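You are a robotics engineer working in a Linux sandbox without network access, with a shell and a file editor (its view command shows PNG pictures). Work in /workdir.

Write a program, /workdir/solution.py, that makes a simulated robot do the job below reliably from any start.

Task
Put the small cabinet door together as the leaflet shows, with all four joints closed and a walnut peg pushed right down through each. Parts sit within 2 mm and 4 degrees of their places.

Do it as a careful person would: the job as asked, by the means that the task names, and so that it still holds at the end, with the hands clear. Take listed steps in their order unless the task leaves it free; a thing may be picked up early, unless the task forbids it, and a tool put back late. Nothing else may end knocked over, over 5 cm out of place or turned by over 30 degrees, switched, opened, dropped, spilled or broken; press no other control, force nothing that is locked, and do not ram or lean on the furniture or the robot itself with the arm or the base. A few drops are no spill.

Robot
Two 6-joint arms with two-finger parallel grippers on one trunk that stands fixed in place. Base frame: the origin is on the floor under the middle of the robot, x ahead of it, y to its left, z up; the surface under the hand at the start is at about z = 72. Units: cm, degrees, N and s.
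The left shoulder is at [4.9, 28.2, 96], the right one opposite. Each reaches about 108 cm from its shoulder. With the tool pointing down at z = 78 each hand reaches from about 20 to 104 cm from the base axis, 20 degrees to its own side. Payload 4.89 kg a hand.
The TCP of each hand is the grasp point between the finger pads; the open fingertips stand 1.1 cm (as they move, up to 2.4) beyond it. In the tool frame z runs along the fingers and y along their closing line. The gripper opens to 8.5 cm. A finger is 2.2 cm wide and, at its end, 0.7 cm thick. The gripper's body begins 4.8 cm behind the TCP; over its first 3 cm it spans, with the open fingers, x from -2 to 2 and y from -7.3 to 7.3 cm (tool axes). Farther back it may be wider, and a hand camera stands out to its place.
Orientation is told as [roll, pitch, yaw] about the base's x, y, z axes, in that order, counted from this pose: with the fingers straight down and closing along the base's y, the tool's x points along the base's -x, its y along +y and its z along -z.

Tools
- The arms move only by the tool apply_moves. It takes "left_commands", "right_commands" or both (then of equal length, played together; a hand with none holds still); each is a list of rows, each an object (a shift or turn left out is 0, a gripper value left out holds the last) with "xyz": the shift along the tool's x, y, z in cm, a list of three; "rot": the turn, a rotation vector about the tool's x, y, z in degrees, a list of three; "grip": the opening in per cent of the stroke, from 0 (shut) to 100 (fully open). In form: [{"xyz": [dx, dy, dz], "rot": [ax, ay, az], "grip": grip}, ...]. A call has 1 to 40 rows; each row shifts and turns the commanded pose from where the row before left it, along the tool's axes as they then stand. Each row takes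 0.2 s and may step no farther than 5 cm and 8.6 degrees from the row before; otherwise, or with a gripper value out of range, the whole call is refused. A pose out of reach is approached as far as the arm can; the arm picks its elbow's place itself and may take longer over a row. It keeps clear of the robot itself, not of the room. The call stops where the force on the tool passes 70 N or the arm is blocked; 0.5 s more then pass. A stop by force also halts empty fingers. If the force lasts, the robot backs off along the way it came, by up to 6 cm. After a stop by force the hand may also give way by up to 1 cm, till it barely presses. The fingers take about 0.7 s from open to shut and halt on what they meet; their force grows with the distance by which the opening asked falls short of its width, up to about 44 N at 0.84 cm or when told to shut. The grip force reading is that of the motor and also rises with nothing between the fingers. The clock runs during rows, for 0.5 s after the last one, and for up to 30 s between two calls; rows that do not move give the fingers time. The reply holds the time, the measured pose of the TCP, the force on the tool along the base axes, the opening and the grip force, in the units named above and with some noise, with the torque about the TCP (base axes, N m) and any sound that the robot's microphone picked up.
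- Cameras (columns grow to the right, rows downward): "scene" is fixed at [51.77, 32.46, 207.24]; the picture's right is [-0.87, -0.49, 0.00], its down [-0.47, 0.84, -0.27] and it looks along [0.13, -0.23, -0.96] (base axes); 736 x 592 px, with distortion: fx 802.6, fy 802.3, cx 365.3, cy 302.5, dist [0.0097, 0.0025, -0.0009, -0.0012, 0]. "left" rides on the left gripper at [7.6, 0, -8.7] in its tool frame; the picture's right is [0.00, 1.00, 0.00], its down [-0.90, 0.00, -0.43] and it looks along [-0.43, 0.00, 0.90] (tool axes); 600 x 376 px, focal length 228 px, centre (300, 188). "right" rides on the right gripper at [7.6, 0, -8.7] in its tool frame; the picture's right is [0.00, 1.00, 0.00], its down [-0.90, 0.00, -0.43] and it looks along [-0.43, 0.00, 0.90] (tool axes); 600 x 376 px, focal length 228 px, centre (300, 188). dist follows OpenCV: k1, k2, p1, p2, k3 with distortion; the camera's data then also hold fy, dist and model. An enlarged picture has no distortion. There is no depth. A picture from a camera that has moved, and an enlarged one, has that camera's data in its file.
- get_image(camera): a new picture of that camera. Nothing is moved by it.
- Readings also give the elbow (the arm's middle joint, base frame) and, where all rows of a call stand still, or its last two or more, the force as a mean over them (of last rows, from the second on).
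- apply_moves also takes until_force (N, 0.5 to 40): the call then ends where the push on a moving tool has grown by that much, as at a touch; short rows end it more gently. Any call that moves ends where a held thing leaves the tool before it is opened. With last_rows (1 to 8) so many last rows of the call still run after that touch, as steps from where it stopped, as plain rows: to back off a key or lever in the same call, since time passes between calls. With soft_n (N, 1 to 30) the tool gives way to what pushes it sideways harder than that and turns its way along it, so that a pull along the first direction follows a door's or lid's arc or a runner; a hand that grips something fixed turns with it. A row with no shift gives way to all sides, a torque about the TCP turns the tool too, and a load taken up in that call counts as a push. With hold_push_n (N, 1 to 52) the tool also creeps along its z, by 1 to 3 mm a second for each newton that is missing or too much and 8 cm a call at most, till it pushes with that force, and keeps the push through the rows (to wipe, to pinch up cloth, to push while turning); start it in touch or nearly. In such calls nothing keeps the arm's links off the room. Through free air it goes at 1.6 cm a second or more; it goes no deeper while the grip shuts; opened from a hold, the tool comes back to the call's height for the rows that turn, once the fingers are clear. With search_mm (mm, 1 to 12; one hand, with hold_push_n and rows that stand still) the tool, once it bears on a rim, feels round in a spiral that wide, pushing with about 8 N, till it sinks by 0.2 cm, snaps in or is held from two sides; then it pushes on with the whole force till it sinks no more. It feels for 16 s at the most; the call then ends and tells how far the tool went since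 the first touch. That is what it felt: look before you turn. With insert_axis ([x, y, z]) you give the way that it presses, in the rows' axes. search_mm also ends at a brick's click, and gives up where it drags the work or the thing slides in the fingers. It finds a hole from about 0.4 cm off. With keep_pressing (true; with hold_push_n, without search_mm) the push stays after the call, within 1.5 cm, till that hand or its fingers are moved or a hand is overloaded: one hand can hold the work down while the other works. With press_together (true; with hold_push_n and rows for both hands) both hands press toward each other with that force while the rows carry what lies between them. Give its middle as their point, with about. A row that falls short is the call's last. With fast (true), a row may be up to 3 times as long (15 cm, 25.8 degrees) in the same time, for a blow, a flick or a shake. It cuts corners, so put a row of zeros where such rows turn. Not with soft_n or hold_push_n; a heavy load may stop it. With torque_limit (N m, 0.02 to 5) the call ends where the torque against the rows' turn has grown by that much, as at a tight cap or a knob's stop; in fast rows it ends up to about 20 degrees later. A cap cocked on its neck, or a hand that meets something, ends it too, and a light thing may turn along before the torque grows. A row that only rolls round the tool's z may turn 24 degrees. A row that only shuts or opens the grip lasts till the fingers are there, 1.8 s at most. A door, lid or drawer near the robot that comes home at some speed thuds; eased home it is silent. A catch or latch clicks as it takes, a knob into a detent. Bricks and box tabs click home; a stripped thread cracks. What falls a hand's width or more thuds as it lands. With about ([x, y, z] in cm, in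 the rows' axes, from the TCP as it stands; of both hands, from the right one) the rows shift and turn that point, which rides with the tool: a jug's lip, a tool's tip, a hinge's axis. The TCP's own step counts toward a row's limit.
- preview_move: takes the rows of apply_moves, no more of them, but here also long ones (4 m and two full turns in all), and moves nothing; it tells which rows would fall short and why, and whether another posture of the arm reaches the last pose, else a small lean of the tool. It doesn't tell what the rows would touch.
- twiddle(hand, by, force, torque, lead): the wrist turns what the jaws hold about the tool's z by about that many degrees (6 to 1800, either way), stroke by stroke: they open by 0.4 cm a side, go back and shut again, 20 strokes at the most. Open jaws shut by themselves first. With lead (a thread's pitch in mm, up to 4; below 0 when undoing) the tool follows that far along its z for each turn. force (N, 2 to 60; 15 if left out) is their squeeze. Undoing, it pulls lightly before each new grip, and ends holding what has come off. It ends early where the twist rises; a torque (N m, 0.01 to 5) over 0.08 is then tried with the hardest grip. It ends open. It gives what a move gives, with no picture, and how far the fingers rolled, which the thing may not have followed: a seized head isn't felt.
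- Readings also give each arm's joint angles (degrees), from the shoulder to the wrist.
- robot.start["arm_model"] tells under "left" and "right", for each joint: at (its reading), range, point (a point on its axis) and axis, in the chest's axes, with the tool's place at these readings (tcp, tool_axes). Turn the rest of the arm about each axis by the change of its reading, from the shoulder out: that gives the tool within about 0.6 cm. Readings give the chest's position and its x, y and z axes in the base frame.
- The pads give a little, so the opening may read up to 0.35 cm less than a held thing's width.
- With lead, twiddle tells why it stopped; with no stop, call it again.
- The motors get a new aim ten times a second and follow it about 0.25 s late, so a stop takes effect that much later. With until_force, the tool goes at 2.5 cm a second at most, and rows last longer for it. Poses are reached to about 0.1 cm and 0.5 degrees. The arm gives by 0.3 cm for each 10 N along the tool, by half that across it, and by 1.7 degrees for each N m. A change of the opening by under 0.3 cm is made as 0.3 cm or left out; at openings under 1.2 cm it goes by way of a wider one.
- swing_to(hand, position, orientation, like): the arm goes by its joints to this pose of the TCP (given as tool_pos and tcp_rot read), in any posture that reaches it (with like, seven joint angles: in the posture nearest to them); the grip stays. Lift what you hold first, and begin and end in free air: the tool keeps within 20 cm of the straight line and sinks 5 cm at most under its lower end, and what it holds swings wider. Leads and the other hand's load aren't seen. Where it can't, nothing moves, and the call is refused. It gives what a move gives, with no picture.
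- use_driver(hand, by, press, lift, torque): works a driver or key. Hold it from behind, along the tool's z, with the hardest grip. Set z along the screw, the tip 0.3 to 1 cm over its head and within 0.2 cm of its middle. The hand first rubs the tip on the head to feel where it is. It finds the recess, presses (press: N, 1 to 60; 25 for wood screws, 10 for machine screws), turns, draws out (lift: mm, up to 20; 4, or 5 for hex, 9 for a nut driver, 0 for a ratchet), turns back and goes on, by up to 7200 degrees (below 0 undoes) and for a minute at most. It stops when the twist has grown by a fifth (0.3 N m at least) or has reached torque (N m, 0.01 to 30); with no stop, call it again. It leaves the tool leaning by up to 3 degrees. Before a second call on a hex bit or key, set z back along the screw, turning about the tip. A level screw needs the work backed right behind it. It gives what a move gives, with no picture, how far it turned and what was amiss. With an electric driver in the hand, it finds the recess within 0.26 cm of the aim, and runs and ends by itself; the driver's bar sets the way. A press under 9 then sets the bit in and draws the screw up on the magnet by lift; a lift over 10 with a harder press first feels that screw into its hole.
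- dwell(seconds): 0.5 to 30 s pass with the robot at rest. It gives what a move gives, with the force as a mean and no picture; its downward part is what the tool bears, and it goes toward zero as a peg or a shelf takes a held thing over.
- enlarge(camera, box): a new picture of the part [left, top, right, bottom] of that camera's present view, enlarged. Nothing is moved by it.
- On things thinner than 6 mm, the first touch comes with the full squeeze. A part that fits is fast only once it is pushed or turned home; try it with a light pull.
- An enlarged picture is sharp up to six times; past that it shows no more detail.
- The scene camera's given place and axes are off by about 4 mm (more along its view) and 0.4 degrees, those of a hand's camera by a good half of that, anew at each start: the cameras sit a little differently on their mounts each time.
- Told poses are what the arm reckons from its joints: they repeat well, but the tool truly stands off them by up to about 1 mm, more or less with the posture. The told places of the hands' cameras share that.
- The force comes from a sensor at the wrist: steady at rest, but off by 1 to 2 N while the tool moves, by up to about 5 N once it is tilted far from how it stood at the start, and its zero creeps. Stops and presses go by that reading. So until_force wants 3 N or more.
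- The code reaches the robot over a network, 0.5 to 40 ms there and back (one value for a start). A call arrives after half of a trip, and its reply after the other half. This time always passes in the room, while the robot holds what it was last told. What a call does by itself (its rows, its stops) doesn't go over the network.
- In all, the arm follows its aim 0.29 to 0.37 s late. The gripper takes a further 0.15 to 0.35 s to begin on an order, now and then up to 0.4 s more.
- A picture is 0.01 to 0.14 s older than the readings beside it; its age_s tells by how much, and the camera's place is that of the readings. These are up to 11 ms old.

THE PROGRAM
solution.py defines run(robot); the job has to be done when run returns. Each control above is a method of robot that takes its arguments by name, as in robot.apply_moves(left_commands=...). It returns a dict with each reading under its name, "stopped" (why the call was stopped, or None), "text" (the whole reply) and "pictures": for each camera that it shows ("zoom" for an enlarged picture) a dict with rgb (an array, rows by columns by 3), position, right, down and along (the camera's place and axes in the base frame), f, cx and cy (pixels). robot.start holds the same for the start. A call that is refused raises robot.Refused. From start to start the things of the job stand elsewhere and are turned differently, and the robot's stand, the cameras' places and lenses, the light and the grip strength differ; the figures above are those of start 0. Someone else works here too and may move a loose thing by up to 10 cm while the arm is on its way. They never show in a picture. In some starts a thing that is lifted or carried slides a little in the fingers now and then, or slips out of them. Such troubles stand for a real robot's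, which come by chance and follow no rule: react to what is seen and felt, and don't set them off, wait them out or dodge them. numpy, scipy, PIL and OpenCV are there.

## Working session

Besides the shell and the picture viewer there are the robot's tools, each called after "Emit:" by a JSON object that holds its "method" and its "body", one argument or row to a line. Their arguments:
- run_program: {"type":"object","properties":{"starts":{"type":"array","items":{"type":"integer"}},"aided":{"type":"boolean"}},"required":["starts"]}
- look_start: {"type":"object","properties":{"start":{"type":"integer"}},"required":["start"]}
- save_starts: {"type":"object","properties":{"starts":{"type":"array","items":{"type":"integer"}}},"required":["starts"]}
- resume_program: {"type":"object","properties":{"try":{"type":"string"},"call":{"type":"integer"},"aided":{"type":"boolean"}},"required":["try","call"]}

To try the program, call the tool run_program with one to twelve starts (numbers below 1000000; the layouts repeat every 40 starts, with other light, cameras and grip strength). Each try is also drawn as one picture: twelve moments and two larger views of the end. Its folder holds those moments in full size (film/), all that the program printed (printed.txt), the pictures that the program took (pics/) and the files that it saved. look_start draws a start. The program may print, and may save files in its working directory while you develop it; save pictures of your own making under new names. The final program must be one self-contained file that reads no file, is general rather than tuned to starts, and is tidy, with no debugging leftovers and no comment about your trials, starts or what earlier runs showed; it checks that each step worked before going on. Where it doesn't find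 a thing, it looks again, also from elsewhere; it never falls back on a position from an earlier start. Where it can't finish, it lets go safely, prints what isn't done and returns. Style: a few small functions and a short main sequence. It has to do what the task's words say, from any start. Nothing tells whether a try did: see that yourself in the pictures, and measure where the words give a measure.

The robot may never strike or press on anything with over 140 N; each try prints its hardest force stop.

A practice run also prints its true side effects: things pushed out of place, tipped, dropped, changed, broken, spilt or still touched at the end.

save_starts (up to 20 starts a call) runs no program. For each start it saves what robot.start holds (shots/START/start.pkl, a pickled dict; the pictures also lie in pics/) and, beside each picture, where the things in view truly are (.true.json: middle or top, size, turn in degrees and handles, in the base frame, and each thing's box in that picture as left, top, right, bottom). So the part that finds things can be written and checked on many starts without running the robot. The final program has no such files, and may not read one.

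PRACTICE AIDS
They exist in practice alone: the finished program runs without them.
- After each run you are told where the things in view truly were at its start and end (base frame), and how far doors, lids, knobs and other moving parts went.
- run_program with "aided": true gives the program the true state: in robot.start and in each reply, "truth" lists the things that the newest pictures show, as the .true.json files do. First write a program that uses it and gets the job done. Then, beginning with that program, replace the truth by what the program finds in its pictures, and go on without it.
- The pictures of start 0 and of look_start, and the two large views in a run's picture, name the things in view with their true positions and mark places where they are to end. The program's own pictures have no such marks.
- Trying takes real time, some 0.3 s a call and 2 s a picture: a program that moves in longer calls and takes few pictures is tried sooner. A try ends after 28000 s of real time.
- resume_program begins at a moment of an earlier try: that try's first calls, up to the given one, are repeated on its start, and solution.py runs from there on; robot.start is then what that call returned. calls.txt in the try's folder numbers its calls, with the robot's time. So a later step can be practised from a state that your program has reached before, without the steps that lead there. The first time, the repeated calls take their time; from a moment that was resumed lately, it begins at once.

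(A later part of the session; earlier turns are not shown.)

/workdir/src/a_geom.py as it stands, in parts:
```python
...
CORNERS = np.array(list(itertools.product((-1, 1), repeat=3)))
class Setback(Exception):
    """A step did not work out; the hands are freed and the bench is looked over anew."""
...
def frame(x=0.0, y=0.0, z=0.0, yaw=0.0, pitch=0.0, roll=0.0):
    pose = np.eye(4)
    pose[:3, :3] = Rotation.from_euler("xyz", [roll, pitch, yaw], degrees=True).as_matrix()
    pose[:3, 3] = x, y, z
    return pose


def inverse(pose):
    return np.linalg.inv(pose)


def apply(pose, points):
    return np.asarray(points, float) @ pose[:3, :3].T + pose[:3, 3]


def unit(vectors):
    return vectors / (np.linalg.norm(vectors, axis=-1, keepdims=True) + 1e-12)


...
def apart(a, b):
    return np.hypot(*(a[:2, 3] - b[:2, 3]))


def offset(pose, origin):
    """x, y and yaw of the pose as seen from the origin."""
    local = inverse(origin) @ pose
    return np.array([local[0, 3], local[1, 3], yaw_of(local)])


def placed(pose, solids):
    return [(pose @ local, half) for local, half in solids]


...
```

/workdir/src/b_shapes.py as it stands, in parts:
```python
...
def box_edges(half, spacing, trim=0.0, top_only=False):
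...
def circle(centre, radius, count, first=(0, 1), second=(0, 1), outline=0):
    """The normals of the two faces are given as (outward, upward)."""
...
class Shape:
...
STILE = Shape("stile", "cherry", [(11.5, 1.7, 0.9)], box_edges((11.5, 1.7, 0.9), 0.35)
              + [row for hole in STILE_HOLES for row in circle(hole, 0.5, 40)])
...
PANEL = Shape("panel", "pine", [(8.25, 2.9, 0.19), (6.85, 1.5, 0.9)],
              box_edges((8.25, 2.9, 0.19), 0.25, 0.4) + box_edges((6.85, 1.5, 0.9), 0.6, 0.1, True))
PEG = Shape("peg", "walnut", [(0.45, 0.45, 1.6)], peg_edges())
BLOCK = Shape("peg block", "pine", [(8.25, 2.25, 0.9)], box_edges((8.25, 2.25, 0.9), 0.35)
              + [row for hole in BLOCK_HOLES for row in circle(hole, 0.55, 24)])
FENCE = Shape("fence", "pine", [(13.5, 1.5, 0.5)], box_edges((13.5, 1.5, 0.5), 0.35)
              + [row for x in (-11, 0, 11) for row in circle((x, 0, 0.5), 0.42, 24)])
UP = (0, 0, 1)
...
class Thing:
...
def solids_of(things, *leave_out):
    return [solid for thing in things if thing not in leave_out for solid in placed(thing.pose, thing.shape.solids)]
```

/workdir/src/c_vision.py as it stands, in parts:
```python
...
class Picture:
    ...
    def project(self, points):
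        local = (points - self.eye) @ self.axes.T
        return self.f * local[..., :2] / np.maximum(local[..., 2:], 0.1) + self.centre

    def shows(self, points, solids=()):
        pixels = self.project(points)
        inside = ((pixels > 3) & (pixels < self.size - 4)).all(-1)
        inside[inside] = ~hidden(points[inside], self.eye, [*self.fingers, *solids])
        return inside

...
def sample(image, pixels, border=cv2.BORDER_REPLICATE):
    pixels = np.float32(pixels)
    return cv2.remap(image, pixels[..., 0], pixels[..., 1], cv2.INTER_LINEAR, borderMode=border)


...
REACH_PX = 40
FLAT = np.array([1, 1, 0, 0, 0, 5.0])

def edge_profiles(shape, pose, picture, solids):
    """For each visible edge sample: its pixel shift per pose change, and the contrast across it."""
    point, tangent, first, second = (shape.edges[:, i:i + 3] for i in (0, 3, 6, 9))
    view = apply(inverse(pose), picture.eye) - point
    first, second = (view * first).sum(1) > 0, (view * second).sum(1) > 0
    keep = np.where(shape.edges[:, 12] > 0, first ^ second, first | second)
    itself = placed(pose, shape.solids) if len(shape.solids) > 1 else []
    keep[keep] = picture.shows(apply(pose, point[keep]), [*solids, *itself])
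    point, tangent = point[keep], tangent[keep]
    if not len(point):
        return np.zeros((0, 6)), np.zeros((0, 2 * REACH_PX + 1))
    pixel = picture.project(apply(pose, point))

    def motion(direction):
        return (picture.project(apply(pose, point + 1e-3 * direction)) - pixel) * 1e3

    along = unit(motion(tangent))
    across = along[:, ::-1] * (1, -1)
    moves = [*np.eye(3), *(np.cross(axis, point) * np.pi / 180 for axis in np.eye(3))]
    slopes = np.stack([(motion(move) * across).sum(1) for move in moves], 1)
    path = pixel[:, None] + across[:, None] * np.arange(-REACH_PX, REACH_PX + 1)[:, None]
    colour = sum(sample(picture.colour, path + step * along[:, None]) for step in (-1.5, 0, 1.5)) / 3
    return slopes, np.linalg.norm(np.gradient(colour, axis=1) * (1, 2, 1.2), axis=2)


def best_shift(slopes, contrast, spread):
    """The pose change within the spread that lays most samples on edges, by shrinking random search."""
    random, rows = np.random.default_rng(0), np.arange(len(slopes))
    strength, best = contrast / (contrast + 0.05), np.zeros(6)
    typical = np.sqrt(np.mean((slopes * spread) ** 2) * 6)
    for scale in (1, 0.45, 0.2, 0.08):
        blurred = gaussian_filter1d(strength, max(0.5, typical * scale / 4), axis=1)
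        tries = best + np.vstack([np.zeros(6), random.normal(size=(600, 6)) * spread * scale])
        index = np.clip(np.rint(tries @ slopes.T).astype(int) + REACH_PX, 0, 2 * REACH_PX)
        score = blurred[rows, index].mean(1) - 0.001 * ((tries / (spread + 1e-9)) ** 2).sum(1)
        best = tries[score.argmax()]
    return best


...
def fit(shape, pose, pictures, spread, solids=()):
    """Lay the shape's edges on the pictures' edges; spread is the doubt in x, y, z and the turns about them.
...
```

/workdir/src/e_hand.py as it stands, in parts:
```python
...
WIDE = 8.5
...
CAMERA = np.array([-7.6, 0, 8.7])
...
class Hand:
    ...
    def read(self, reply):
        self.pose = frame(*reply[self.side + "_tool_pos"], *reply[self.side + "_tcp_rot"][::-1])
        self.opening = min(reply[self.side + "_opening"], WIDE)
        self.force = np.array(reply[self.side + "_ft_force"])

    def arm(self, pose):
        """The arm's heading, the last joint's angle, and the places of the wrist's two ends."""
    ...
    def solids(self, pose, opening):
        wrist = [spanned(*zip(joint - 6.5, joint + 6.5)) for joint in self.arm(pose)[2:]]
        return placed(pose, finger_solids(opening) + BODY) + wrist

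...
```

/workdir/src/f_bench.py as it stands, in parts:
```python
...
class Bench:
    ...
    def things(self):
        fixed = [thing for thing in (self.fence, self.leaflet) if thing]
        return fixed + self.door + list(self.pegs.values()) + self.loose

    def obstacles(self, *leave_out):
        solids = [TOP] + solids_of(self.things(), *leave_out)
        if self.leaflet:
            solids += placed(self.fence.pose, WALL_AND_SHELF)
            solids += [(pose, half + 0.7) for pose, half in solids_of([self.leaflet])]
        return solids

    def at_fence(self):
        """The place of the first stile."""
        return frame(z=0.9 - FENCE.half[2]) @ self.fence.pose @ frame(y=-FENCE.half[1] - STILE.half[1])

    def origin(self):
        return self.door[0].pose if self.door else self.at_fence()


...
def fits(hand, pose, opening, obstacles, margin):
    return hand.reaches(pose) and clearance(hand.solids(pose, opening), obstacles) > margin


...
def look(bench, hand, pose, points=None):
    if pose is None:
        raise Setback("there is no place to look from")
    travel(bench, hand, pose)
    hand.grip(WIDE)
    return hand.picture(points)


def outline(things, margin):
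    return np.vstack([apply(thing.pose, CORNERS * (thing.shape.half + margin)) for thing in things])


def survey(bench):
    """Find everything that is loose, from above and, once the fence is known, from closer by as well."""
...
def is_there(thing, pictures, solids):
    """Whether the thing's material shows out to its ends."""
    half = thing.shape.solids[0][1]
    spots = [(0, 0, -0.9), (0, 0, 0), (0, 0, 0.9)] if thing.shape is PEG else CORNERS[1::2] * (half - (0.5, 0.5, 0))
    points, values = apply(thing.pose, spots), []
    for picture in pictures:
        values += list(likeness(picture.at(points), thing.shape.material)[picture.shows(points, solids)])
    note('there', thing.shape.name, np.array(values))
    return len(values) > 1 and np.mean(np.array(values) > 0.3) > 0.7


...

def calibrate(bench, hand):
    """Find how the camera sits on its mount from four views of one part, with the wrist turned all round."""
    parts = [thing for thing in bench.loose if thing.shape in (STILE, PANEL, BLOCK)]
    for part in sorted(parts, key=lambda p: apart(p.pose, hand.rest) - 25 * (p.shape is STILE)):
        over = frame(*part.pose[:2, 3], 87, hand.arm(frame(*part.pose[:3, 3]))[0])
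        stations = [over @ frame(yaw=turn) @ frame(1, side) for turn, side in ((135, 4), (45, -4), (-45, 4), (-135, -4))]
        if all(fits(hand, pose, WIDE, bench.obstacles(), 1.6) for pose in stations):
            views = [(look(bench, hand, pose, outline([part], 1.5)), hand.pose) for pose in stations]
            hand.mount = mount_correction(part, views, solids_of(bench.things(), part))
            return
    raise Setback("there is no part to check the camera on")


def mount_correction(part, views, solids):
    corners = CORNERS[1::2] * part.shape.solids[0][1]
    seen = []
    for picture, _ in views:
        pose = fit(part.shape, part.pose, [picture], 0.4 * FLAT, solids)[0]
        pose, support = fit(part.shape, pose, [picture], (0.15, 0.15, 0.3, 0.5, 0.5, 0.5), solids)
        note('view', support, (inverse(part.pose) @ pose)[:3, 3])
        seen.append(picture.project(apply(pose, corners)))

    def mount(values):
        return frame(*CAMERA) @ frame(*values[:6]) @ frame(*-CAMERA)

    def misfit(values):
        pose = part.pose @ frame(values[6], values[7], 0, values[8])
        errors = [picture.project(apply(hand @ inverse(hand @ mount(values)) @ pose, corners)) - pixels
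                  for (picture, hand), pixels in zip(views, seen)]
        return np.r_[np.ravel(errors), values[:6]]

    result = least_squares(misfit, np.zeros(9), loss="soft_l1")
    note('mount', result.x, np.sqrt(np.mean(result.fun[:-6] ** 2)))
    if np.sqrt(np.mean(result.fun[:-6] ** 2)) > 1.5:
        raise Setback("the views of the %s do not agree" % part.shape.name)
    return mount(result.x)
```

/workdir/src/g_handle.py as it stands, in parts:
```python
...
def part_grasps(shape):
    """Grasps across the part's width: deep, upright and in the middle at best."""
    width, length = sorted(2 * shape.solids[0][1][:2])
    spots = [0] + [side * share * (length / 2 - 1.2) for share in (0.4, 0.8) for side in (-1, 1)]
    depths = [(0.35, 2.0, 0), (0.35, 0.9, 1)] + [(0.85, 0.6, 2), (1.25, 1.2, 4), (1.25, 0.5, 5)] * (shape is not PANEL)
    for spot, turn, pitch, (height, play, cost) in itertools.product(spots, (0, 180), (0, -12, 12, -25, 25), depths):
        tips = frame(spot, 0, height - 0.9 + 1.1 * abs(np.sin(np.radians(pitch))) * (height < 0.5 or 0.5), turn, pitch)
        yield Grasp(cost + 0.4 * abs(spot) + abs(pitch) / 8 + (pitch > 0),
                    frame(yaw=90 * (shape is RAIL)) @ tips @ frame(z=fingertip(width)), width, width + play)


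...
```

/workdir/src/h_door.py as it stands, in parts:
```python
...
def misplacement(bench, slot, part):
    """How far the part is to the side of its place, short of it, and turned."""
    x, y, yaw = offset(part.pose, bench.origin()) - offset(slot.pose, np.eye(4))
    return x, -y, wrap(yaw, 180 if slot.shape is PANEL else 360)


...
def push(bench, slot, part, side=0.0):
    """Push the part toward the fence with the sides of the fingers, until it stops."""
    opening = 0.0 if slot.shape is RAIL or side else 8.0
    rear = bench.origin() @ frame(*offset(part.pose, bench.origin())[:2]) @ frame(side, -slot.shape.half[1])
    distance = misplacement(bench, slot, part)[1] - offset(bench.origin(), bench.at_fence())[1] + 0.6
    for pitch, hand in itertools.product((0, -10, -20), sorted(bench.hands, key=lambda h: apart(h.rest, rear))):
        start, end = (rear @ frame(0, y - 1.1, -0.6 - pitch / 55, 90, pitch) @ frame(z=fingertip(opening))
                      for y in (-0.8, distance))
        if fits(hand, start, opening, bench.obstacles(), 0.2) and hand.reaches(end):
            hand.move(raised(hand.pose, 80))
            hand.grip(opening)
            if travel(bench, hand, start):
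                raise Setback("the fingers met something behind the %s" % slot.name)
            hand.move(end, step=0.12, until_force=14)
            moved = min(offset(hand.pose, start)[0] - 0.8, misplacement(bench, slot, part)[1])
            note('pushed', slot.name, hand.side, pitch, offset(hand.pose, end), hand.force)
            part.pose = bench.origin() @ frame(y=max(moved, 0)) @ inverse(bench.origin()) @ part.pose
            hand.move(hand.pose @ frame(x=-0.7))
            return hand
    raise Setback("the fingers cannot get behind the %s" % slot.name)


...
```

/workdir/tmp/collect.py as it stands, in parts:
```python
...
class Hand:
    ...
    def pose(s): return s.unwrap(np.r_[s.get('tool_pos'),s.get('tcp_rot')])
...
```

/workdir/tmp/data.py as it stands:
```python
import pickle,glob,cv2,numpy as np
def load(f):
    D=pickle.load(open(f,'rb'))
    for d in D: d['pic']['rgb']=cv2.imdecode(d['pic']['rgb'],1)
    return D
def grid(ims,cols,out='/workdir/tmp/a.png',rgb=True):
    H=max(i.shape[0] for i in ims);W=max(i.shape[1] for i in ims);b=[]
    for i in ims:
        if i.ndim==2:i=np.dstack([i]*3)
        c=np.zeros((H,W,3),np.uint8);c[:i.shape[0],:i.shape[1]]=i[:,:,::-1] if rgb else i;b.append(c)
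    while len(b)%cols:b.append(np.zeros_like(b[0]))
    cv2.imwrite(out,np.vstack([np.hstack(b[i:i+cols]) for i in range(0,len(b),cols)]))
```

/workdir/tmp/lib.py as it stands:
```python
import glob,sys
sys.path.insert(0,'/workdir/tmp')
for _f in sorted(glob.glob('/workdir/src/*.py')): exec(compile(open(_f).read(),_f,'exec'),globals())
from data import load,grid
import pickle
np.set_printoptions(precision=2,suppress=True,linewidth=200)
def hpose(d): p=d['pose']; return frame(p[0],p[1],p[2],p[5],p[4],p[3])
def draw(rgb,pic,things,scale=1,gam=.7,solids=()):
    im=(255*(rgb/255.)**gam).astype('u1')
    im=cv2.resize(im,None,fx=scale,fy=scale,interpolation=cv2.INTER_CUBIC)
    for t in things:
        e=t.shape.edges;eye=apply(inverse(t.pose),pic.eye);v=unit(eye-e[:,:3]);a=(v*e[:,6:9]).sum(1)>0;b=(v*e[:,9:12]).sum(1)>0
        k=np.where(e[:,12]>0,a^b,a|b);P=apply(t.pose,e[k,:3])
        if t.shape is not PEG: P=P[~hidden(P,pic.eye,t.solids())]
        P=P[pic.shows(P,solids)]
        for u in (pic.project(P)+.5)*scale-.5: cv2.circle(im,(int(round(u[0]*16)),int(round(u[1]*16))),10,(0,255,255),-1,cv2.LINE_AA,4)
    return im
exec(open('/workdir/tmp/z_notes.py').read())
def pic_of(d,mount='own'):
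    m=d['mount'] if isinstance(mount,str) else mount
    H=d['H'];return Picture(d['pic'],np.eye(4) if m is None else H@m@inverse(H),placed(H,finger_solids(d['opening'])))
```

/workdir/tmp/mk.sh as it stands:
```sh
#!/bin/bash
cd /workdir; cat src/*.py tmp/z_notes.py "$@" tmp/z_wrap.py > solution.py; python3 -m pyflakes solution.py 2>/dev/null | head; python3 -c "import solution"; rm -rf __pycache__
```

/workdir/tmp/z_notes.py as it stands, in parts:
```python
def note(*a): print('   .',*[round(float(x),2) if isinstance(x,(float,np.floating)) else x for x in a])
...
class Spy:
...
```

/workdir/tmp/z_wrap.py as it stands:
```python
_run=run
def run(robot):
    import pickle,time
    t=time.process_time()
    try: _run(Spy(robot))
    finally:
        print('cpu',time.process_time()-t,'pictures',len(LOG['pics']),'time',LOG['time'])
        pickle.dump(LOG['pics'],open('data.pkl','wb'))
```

```bash
cd /workdir; cat > tmp/t5.py <<'EOF'
from lib import *
ims=[]
for s in (13,17,1):
    D=load(f'runs/011_start{s}/data.pkl');F=pickle.load(open(f'runs/011_start{s}/fence.pkl','rb'))
    D=D[-4:] if s!=17 else D[-2:];P=[pic_of(d) for d in D]
    res=[]
    for hx in (13.4,13.5,13.6):
      for hy in (1.4,1.5,1.6):
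        for hz in (.4,.5,.6,.7):
            S=Shape('f','pine',[(hx,hy,hz)],box_edges((hx,hy,hz),.35)+[r for x in(-11,0,11) for r in circle((x,0,hz),.42,24)])
            T=F.copy();T[2,3]=72+hz
            T,sup=fit(S,T,P,.1*FLAT);res.append((round(sup,2),hx,hy,hz,S,T))
    res.sort(key=lambda r:-r[0]);print([r[:4] for r in res[:5]])
    for d,p in list(zip(D,P))[:2]: ims.append(draw(d['pic']['rgb'],p,[Thing(*res[0][4:])],1.5))
grid(ims,2)
EOF
rm tmp/a.png; python3 tmp/t5.py
```

```text
[(0.55, 13.5, 1.5, 0.6), (0.54, 13.5, 1.5, 0.5), (0.51, 13.6, 1.5, 0.5), (0.51, 13.6, 1.5, 0.6), (0.5, 13.4, 1.5, 0.5)]Traceback (most recent call last):
  File "/workdir/tmp/t5.py", line 14, in <module>
    for d,p in list(zip(D,P))[:2]: ims.append(draw(d['pic']['rgb'],p,[Thing(*res[0][4:])],1.5))
                                              ~~~~^^^^^^^^^^^^^^^^^^^^^^^^^^^^^^^^^^^^^^^^^^^^
  File "/workdir/tmp/lib.py", line 14, in draw
    if t.shape is not PEG: P=P[~hidden(P,pic.eye,t.solids())]
                                                 ^^^^^^^^
AttributeError: 'Thing' object has no attribute 'solids'
```

View /workdir/tmp/a.png

```text
The path /workdir/tmp/a.png does not exist. Please provide a valid path.
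```

```bash
cd /workdir; sed -i 's/t.solids()/solids_of([t])/' tmp/lib.py; python3 tmp/t5.py
```

```text
[(0.55, 13.5, 1.5, 0.6), (0.54, 13.5, 1.5, 0.5), (0.51, 13.6, 1.5, 0.5), (0.51, 13.6, 1.5, 0.6), (0.5, 13.4, 1.5, 0.5)]
[(0.58, 13.6, 1.5, 0.5), (0.57, 13.5, 1.5, 0.6), (0.55, 13.6, 1.5, 0.6), (0.54, 13.4, 1.5, 0.6), (0.53, 13.4, 1.5, 0.5)]
[(0.57, 13.4, 1.5, 0.6), (0.55, 13.4, 1.4, 0.7), (0.55, 13.5, 1.4, 0.7), (0.54, 13.5, 1.5, 0.6), (0.53, 13.6, 1.4, 0.7)]
```

View /workdir/tmp/a.png

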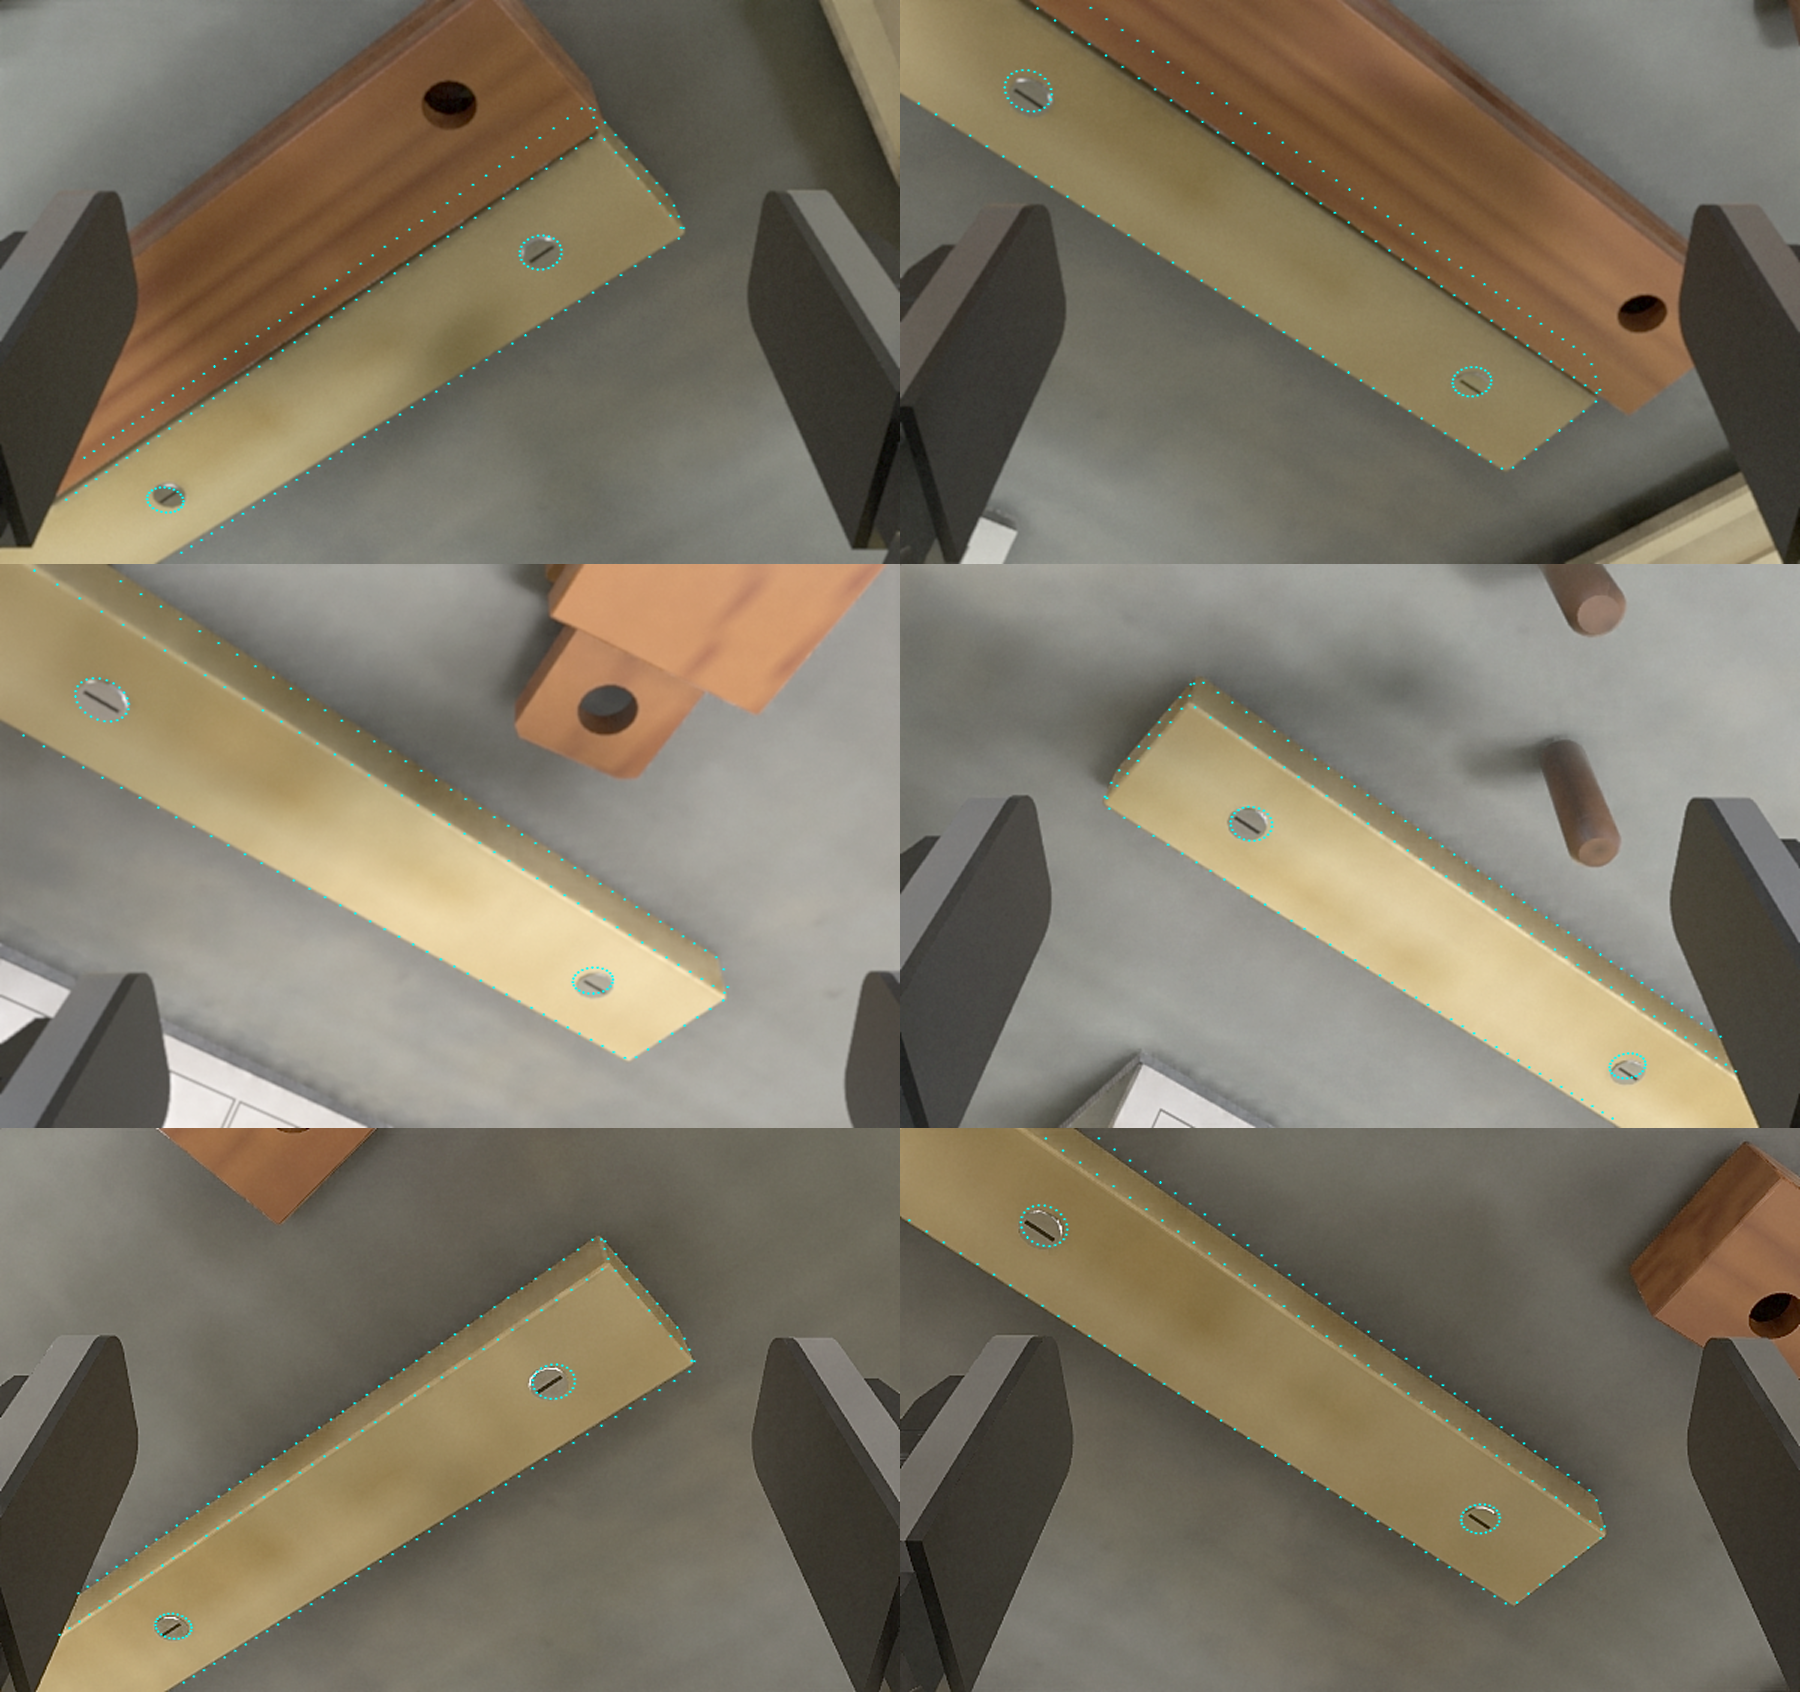

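```bash
cd /workdir; python3 - <<'EOF'
def sub(f,a,b):
    s=open(f).read();assert a in s,(f,a);open(f,'w').write(s.replace(a,b))
sub('src/b_shapes.py','''[(13.5, 1.5, 0.5)], box_edges((13.5, 1.5, 0.5), 0.35)
              + [row for x in (-11, 0, 11) for row in circle((x, 0, 0.5), 0.42, 24)])''','''[(13.5, 1.5, 0.6)], box_edges((13.5, 1.5, 0.6), 0.35)
              + [row for x in (-11, 0, 11) for row in circle((x, 0, 0.6), 0.36, 16)])''')
sub('src/g_handle.py','(1.25, 1.2, 4), (1.25, 0.5, 5)','(1.35, 1.2, 4), (1.35, 0.5, 5)')
sub('src/f_bench.py','''        over = frame(*part.pose[:2, 3], 87, hand.arm(frame(*part.pose[:3, 3]))[0])
        stations = [over @ frame(yaw=turn) @ frame(1, side) for turn, side in ((135, 4), (45, -4), (-45, 4), (-135, -4))]
''','''        over = frame(*part.pose[:3, 3], hand.arm(frame(*part.pose[:3, 3]))[0])
        stations = [over @ frame(yaw=turn) @ frame(1, side, height) for turn, side, height in
                    ((90, 0, 26), (135, 5, 11), (45, -5, 11), (-45, 5, 11), (-135, -5, 11), (-90, 0, 26))]
''')
sub('src/f_bench.py','from four views','from six views')
sub('tmp/z_wrap.py','''    try: _run(Spy(robot))
    finally:
''','''    import contextlib
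    try:
        with open('log.txt','w') as f, contextlib.redirect_stdout(f): _run(Spy(robot))
    finally:
        print(''.join(l for l in open('log.txt') if l[:3] in('Set','The','Not')),end='')
''')
EOF
tmp/mk.sh
```

```text
(no output)
```

Emit:
{"method": "run_program", "body": {
  "starts": [13],
  "aided": true
}}

```text
start 13: the program ran to its end; ended at 654 s after 307 calls; force stops 0; side effects: none; picture: runs/012_start13/film.png
truly, at the start (base frame, cm): door stile middle [78.1, 2.3, 72.9], turned -90.0 degrees; door rail middle [69.0, 6.9, 72.9], turned -27.0 degrees; door rail middle [64.0, 35.2, 72.9], turned -23.0 degrees; raised panel middle [80.2, 21.1, 72.9], turned 170.0 degrees; door stile middle [65.1, -24.1, 72.9], turned 108.0 degrees; walnut peg middle [87.8, -15.1, 73.6], turned -94.0 degrees; walnut peg middle [88.8, -24.0, 73.6], turned -10.0 degrees; walnut peg middle [81.3, -35.3, 73.6], turned 179.0 degrees; walnut peg middle [70.1, -40.3, 73.6], turned 111.0 degrees; peg block middle [76.0, -28.0, 72.9], turned -90.0 degrees
truly, at the end (base frame, cm): door stile middle [78.6, 0.1, 72.9], turned -90.0 degrees; door rail middle [74.6, 9.7, 72.9], turned -90.0 degrees; door rail middle [74.6, -9.5, 72.9], turned 90.0 degrees; raised panel middle [74.7, 0.0, 72.9], turned 90.0 degrees; door stile middle [54.6, 0.2, 72.9], turned 89.0 degrees; walnut peg middle [87.8, -15.1, 73.6], turned -94.0 degrees; walnut peg middle [88.8, -24.0, 73.6], turned -10.0 degrees; walnut peg middle [81.3, -35.3, 73.6], turned 179.0 degrees; walnut peg middle [70.1, -40.3, 73.6], turned 111.0 degrees; peg block middle [76.0, -28.0, 72.9], turned -90.0 degrees
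Setback: a part of the door is not where it was
Setback: the fingers cannot get at the panel
Setback: the fingers cannot get at the panel
Setback: the fingers cannot get at the panel
cpu 53.179978307 pictures 77 time 653.9
```

```bash
cd /workdir; cat > tmp/lg.sh <<'EOF'
#!/bin/bash
grep -v -E '^   \. (there|fence|leaflet|stile|rail|panel|peg|view) ' /workdir/runs/$1/log.txt | grep -v -E '^      (stile|rail|panel|peg)' | cut -c1-170
EOF
chmod +x tmp/lg.sh; tmp/lg.sh 012_start13 | head -120
```

```text
SURVEY fence [82.    0.24] -90.11 leaflet [15.34 14.38  7.19]
   . mount [ 0.14 -0.03  0.08 -0.4  -0.14  0.03  0.14 -0.08 -0.39] 1.01
   . mount [-0.08 -0.14 -0.14  0.26  0.04  0.09 -0.03  0.14  0.12] 0.43
SURVEY fence [81.73  0.06] -89.94 leaflet [15.23 14.38  6.65]
   . SLOT first stile 107.4
   . CARRY rail left cost 0.0 [68.96  7.01] -> [54.53  6.03]
   . track rail 0.81 [-0.1   0.05 -0.25]
   . settled [0.03 0.   0.01] -0.02
   . took rail 3.81
   . CARRY stile left cost 4.0 [78.12  2.38] -> [75.53  0.06]
   . track stile 0.81 [-0.    0.03 -0.18]
   . settled [-0.   -0.05  0.04] -0.17
   . took stile 3.4
   . track stile 0.85 [ 0.01  0.09 -0.15]
   DOOR [-0.  0. -0.] [-0.05  2.94 -0.11]
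      STOP left stopped in row 37 (left hand): the force on the tool changed by as muc [75.78  0.06 73.52] [-0.6  0.1  0.2]
   . pushed first stile left 0 [-0.55 -0.04 -0.06] [-0.6  0.1  0.2]
   . track stile 0.88 [ 0.03  0.06 -0.15]
   DOOR [-0.01  0.06 -0.27]
   . SLOT left rail 195.1
   . track rail 0.66 [ 0.08  0.21 -0.54]
   . track rail 0.76 [-0.12 -0.12 -0.01]
   . groove {0: np.float32(-0.07205935), 180: np.float32(0.44596738)}
   . CARRY rail left cost 0.0 [54.48  6.12] -> [70.82  9.7 ]
   . track rail 0.8 [-0.03 -0.11  0.18]
   . settled [-0.01 -0.01  0.05] -0.12
   . took rail 3.81
   . track stile 0.74 [ 0.02 -0.02 -0.04]
   . track rail 0.86 [-0.03  0.18  0.12]
   DOOR [ 0.    0.04 -0.3 ] [-0.05  3.64  0.06]
   . settled [0.03 0.04 0.01] -0.22
   . took rail 3.81
   . settled [ 0.03 -0.02 -0.02] -0.16
   . slid left rail left 0.0 [-0.28  0.01  0.01] [-8.1 -0.4  2.2]
   . track stile 0.85 [-0.07 -0.02  0.12]
   . track rail 0.86 [-0.02 -0.03  0.2 ]
   DOOR [-0.07  0.02 -0.18] [ 0.03 -0.02  0.12]
   . SLOT right rail 262.8
   . CARRY stile right cost 0.0 [ 65.15 -24.1 ] -> [ 60.56 -23.96]
   . track stile 0.94 [0.02 0.04 0.01]
   . settled [ 0.03 -0.08 -0.08] -0.09
   . took stile 3.4
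   . track rail 0.63 [ 0.09  0.04 -0.3 ]
   . track rail 0.58 [-0.07 -0.1  -0.05]
   . groove {0: np.float32(-0.08250992), 180: np.float32(0.32292843)}
   . CARRY rail left cost 0.0 [64.04 35.27] -> [70.73 -9.46]
   . track rail 0.78 [-0.06 -0.02  0.24]
   . settled [-0.04 -0.07 -0.05] 0.05
   . took rail 3.81
   . track stile 0.94 [0.09 0.03 0.33]
   . track rail 0.89 [ 0.09 -0.03  0.37]
   . track rail 0.94 [-0.05 -0.17  0.17]
   DOOR [0.02 0.05 0.16] [ 0.01 -0.03  0.15] [-0.05  3.81 -0.06]
   . settled [-0.04 -0.01  0.01] -0.06
   . took rail 3.81
   . settled [ 0.04 -0.02 -0.01] -0.02
   . slid right rail right 0.0 [-0.3  -0.02  0.02] [-8.4 -1.4  2.9]
   . track stile 0.96 [-0.02 -0.02  0.03]
   . track rail 0.93 [ 0.   -0.04  0.07]
   . track rail 0.91 [ 0.04 -0.02  0.36]
   DOOR [0.01 0.03 0.19] [ 0.03 -0.01  0.19] [ 0.   -0.02  0.21]
   . SLOT panel 370.6
   . CARRY panel left cost 0.0 [80.22 21.24] -> [65.56 -0.  ]
   . track panel 0.89 [-0.02  0.05 -0.18]
   . settled [ 0.04 -0.01  0.01] -0.29
   . took panel 5.8
   . track stile 0.79 [-0.09 -0.02 -0.23]
   . track rail 0.72 [-0.07  0.07 -0.51]
   . track rail 0.74 [ 0.15  0.09 -0.08]
   . track panel 0.87 [ 0.11 -0.01  0.01]
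   DOOR [-0.08  0.01 -0.04] [ 0.07 -0.06 -0.09] [-0.04  0.01  0.35] [0.02 8.94 0.38]
   . settled [-0.04 -0.01 -0.02] -0.01
   . took panel 5.8
   . settled [ 0.02  0.05 -0.  ] -0.13
   . slid panel left 0.0 [ 0.01  0.12 -0.03] [ 0.  -0.6 -0.1]
      STOP left stopped in row 34 (left hand): the force on the tool changed by as muc [70.7   0.13 73.5 ] [-0.5  0.   0.3]
   . pushed panel left 0 [-0.43  0.   -0.03] [-0.5  0.   0.3]
   . track stile 0.9 [-0.    0.02 -0.24]
   . track rail 0.91 [-0.03  0.03  0.07]
   . track rail 0.86 [-0.01 -0.04  0.09]
   . track panel 0.91 [ 0.   -0.16 -0.07]
   DOOR [-0.09  0.03 -0.28] [ 0.05 -0.03  0.21] [-0.02 -0.05  0.68] [ 0.03 -0.14  0.05]
   . SLOT second stile 451.8
   . CARRY stile right cost 0.0 [ 60.57 -23.98] -> [66.66  0.19]
   . track stile 0.98 [0.04 0.04 0.09]
   . settled [-0.   -0.05 -0.01] -0.09
   . took stile 3.4
   . track stile 0.91 [-0.   -0.02  0.05]
   . track rail 0.87 [-0.01 -0.03 -0.28]
   . track rail 0.77 [0.02 0.   0.07]
   . track panel 0.78 [0.   0.01 0.16]
Setback: a part of the door is not where it was
   . track stile 0.57 [-0.02 -0.05  0.25]
   . track rail 0.7 [-0.06 -0.05  0.05]
   . track rail 0.66 [-0.16 -0.02 -0.84]
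SURVEY fence [81.81  0.09] -90.07 leaflet [15.21 14.33  6.76]
   . SLOT panel 521.8
   . CARRY stile right cost 0.0 [66.58  0.19] -> [54.62  0.13]
   . track stile 0.97 [-0.11 -0.01  0.3 ]
   . settled [0.02 0.01 0.06] -0.22
   . took stile 3.4
Setback: the fingers cannot get at the panel
   . track stile 0.58 [-0.01  0.01  0.06]
   . track rail 0.7 [ 0.   -0.01 -0.09]
   . track rail 0.68 [-0.01  0.   -0.36]
SURVEY fence [81.81  0.07] -90.09 leaflet [15.25 14.38  6.82]
   . SLOT panel 591.5
Setback: the fingers cannot get at the panel
   . track stile 0.59 [-0. -0.  0.]
   . track rail 0.69 [-0.01  0.02 -0.01]
   . track rail 0.66 [0.   0.01 0.21]
SURVEY fence [81.81  0.08] -90.1 leaflet [15.24 14.33  6.76]
   . SLOT panel 637.4
Setback: the fingers cannot get at the panel
```

```bash
cd /workdir; grep -E 'view|mount' runs/012_start13/log.txt; cat > tmp/t6.py <<'EOF'
from lib import *
D=load('runs/012_start13/data.pkl')
ims=[]
part=frame(65.1,-24.1,72.9,108);p2=frame(78.1,2.3,72.9,-90)
for d in D[4:10]:
    p=pic_of(d)
    T,s=fit(STILE,p2,[p],.4*FLAT);T,s=fit(STILE,T,[p],(0.15, 0.15, 0.3, 0.5, 0.5, 0.5))
    ims.append(draw(d['pic']['rgb'],p,[Thing(STILE,T)],1))
grid(ims,3)
EOF
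python3 tmp/t6.py
```

```text
   . view 0.83 [ 0.33 -0.29  0.2 ]
   . view 0.9 [ 0.3  -0.09  0.01]
   . view 0.73 [ 0.18 -0.28 -0.18]
   . view 0.8 [ 0.04 -0.08  0.19]
   . view 0.8 [ 0.09  0.15 -0.16]
   . view 0.83 [-0.04  0.15  0.16]
   . mount [ 0.14 -0.03  0.08 -0.4  -0.14  0.03  0.14 -0.08 -0.39] 1.01
   . view 0.84 [0.1  0.18 0.21]
   . view 0.93 [0.01 0.25 0.19]
   . view 0.81 [0.07 0.06 0.02]
   . view 0.93 [-0.04  0.03  0.24]
   . view 0.84 [-0.16  0.21  0.1 ]
   . view 0.93 [-0.14  0.04  0.22]
   . mount [-0.08 -0.14 -0.14  0.26  0.04  0.09 -0.03  0.14  0.12] 0.43
```

View /workdir/tmp/a.png

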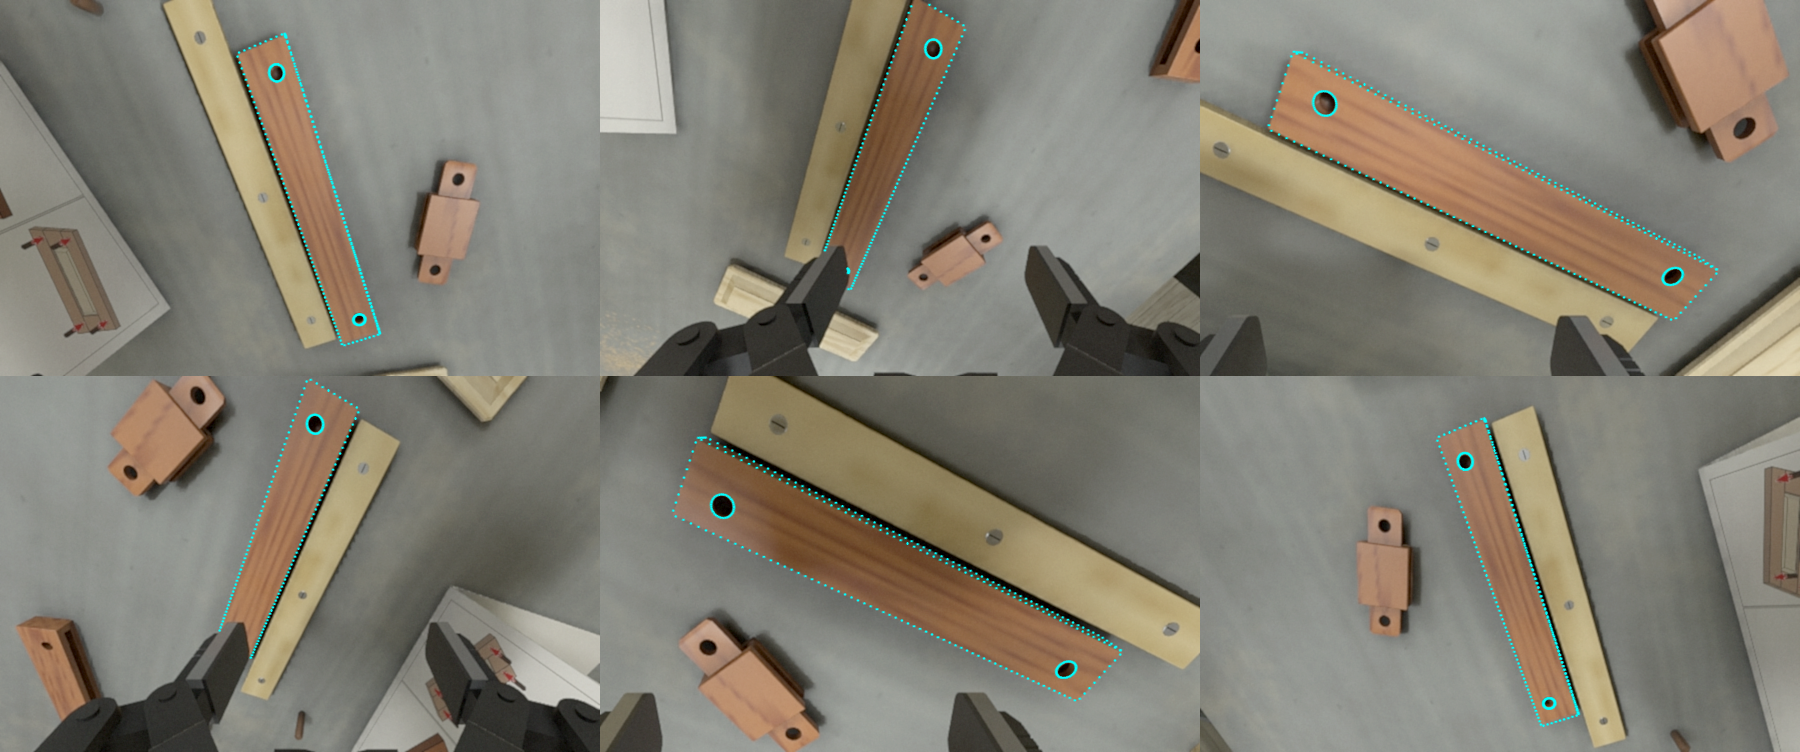

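```bash
cd /workdir; cat > tmp/sub.py <<'EOF'
def sub(f,a,b):
    f='/workdir/'+f;s=open(f).read();assert s.count(a)==1,(f,a,s.count(a));open(f,'w').write(s.replace(a,b))
def cut(f,a,b,new):
    f='/workdir/'+f;s=open(f).read();i=s.index(a);j=s.index(b,i+1) if b else len(s);open(f,'w').write(s[:i]+new+s[j:])
EOF
cat > tmp/e.py <<'EOF'
from sub import *
cut('src/c_vision.py','def edge_profiles','def best_shift','''def visible_edges(shape, pose, picture, solids):
    """The edge samples that the picture shows, and the direction across each in the picture."""
    point, tangent, first, second = (shape.edges[:, i:i + 3] for i in (0, 3, 6, 9))
    view = apply(inverse(pose), picture.eye) - point
    first, second = (view * first).sum(1) > 0, (view * second).sum(1) > 0
    keep = np.where(shape.edges[:, 12] > 0, first ^ second, first | second)
    itself = placed(pose, shape.solids) if len(shape.solids) > 1 else []
    keep[keep] = picture.shows(apply(pose, point[keep]), [*solids, *itself])
    along = unit(picture.project(apply(pose, point + 1e-3 * tangent)) - picture.project(apply(pose, point)))
    return point[keep], along[keep, ::-1] * (1, -1)


def edge_profiles(shape, pose, picture, solids):
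    """For each visible edge sample: its pixel shift per pose change, and the contrast across it."""
    point, across = visible_edges(shape, pose, picture, solids)
    if not len(point):
        return np.zeros((0, 6)), np.zeros((0, 2 * REACH_PX + 1))
    pixel = picture.project(apply(pose, point))
    moves = [*np.eye(3), *(np.cross(axis, point) * np.pi / 180 for axis in np.eye(3))]
    slopes = [((picture.project(apply(pose, point + 1e-3 * move)) - pixel) * across).sum(1) * 1e3 for move in moves]
    path = pixel[:, None] + across[:, None] * np.arange(-REACH_PX, REACH_PX + 1)[:, None]
    colour = sum(sample(picture.colour, path + across[:, None, ::-1] * (step, -step)) for step in (-1.5, 0, 1.5)) / 3
    return np.stack(slopes, 1), np.linalg.norm(np.gradient(colour, axis=1) * (1, 2, 1.2), axis=2)


''')
cut('src/f_bench.py','def calibrate',None,'''def calibrate(bench, hand):
    """Find how the camera sits on its mount from views of one part from both sides and two heights."""
    parts = [thing for thing in bench.loose if thing.shape in (STILE, PANEL, BLOCK)]
    parts.sort(key=lambda part: apart(part.pose, hand.rest) - 25 * (part.shape is STILE))
    for part, skew in itertools.product(parts, (0, 25, -25)):
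        stations = [part.pose @ frame(yaw=turn + skew) @ frame(1, side, height) for turn, side, height in
                    ((90, 0, 26), (90, 6, 10), (90, -6, 10), (-90, 6, 10), (-90, -6, 10), (-90, 0, 26))]
        if all(fits(hand, pose, WIDE, bench.obstacles(), 1.6) for pose in stations):
            views = [(look(bench, hand, pose, outline([part], 1.5)), hand.pose) for pose in stations]
            hand.mount = mount_correction(part, views, solids_of(bench.things(), part))
            return
    raise Setback("there is no part to check the camera on")


def mount_correction(part, views, solids):
    """The shift and turn of the camera that makes all views, each (picture, hand's pose), agree on the part."""
    seen = []
    for picture, hand in views:
        pose = fit(part.shape, part.pose, [picture], 0.4 * FLAT, solids)[0]
        pose, support = fit(part.shape, pose, [picture], (0.15, 0.15, 0.3, 0.5, 0.5, 0.5), solids)
        note('view', support, (inverse(part.pose) @ pose)[:3, 3])
        points, across = visible_edges(part.shape, pose, picture, solids)
        seen.append((picture, hand, points, across, picture.project(apply(pose, points))))

    def mount(values):
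        return frame(*CAMERA) @ frame(*values[:6]) @ frame(*-CAMERA)

    def misfit(values):
        pose = part.pose @ frame(values[6], values[7], 0, values[8])
        errors = [((picture.project(apply(hand @ inverse(hand @ mount(values)) @ pose, points)) - pixels) * across).sum(1)
                  for picture, hand, points, across, pixels in seen]
        return np.concatenate([*errors, values[:6] * (4, 4, 4, 10, 10, 10)])

    result = least_squares(misfit, np.zeros(9))
    error = np.sqrt(np.mean(result.fun ** 2))
    note('mount', part.shape.name, result.x, error)
    if error > 1.0:
        raise Setback("the views of the %s do not agree" % part.shape.name)
    return mount(result.x)


''')
sub('src/f_bench.py','''    half = thing.shape.solids[0][1]
    spots = [(0, 0, -0.9), (0, 0, 0), (0, 0, 0.9)] if thing.shape is PEG else CORNERS[1::2] * (half - (0.5, 0.5, 0))
''','''    spots = np.vstack([CORNERS[1::2] * (half - (0.5, 0.5, 0)) for _, half in thing.shape.solids])
    if thing.shape is PEG:
        spots = [(0, 0, -0.9), (0, 0, 0), (0, 0, 0.9)]
''')
sub('src/h_door.py','''    distance = misplacement(bench, slot, part)[1] - offset(bench.origin(), bench.at_fence())[1] + 0.6
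''','''    distance = misplacement(bench, slot, part)[1]
    if slot.shape is not PANEL:         # the panel floats in its grooves, all else goes as far as it can
        distance += 0.6 - offset(bench.origin(), bench.at_fence())[1]
''')
EOF
python3 tmp/e.py
cat > tmp/x_cal.py <<'EOF'
def build(bench):
    survey(bench)
    allp=bench.loose
    for hand in bench.hands:
        for p in [t for t in allp if t.shape in (STILE,PANEL,BLOCK)]:
            others=[t for t in allp if t is not p];bench.loose=[p];bench.pegs=dict(enumerate(others));hand.mount=None
            try: calibrate(bench,hand)
            except Setback as e: print(hand.side,e)
ATTEMPTS=1
EOF
tmp/mk.sh tmp/x_cal.py
```

```text
(no output)
```

Emit:
{"method": "run_program", "body": {
  "starts": [13,4],
  "aided": true
}}

```text
start 13: the program ran to its end; ended at 150 s after 73 calls; force stops 0; side effects: none; picture: runs/013_start13/film.png
truly, at the start (base frame, cm): door stile middle [78.1, 2.3, 72.9], turned -90.0 degrees; door rail middle [69.0, 6.9, 72.9], turned -27.0 degrees; door rail middle [64.0, 35.2, 72.9], turned -23.0 degrees; raised panel middle [80.2, 21.1, 72.9], turned 170.0 degrees; door stile middle [65.1, -24.1, 72.9], turned 108.0 degrees; walnut peg middle [87.8, -15.1, 73.6], turned -94.0 degrees; walnut peg middle [88.8, -24.0, 73.6], turned -10.0 degrees; walnut peg middle [81.3, -35.3, 73.6], turned 179.0 degrees; walnut peg middle [70.1, -40.3, 73.6], turned 111.0 degrees; peg block middle [76.0, -28.0, 72.9], turned -90.0 degrees
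truly, at the end (base frame, cm): door stile middle [78.1, 2.3, 72.9], turned -90.0 degrees; door rail middle [69.0, 6.9, 72.9], turned -27.0 degrees; door rail middle [64.0, 35.2, 72.9], turned -23.0 degrees; raised panel middle [80.2, 21.1, 72.9], turned 170.0 degrees; door stile middle [65.1, -24.1, 72.9], turned 108.0 degrees; walnut peg middle [87.8, -15.1, 73.6], turned -94.0 degrees; walnut peg middle [88.8, -24.0, 73.6], turned -10.0 degrees; walnut peg middle [81.3, -35.3, 73.6], turned 179.0 degrees; walnut peg middle [70.1, -40.3, 73.6], turned 111.0 degrees; peg block middle [76.0, -28.0, 72.9], turned -90.0 degrees
The door is together and pegged.
cpu 11.618511356 pictures 34 time 149.6

start 4: the program ran to its end; ended at 148 s after 73 calls; force stops 0; side effects: none; picture: runs/013_start4/film.png
truly, at the start (base frame, cm): door stile middle [65.4, -6.3, 72.9], turned 57.0 degrees; door rail middle [61.2, 13.8, 72.9], turned -99.0 degrees; door rail middle [60.4, 24.9, 72.9], turned 37.0 degrees; raised panel middle [75.8, 27.1, 72.9], turned -158.0 degrees; door stile middle [63.3, -35.5, 72.9], turned -86.0 degrees; walnut peg middle [83.1, -22.1, 73.6], turned 26.0 degrees; walnut peg middle [93.8, -29.5, 73.6], turned -150.0 degrees; walnut peg middle [68.8, -31.5, 73.6], turned 167.0 degrees; walnut peg middle [81.9, -25.9, 73.6], turned 94.0 degrees; peg block middle [76.0, -28.0, 72.9], turned -90.0 degrees
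truly, at the end (base frame, cm): door stile middle [65.4, -6.3, 72.9], turned 57.0 degrees; door rail middle [61.2, 13.8, 72.9], turned -99.0 degrees; door rail middle [60.4, 24.9, 72.9], turned 37.0 degrees; raised panel middle [75.8, 27.1, 72.9], turned -158.0 degrees; door stile middle [63.3, -35.5, 72.9], turned -86.0 degrees; walnut peg middle [83.1, -22.1, 73.6], turned 26.0 degrees; walnut peg middle [93.8, -29.5, 73.6], turned -150.0 degrees; walnut peg middle [68.8, -31.5, 73.6], turned 167.0 degrees; walnut peg middle [81.9, -25.9, 73.6], turned 94.0 degrees; peg block middle [76.0, -28.0, 72.9], turned -90.0 degrees
The door is together and pegged.
cpu 11.449971807999999 pictures 34 time 147.5
```

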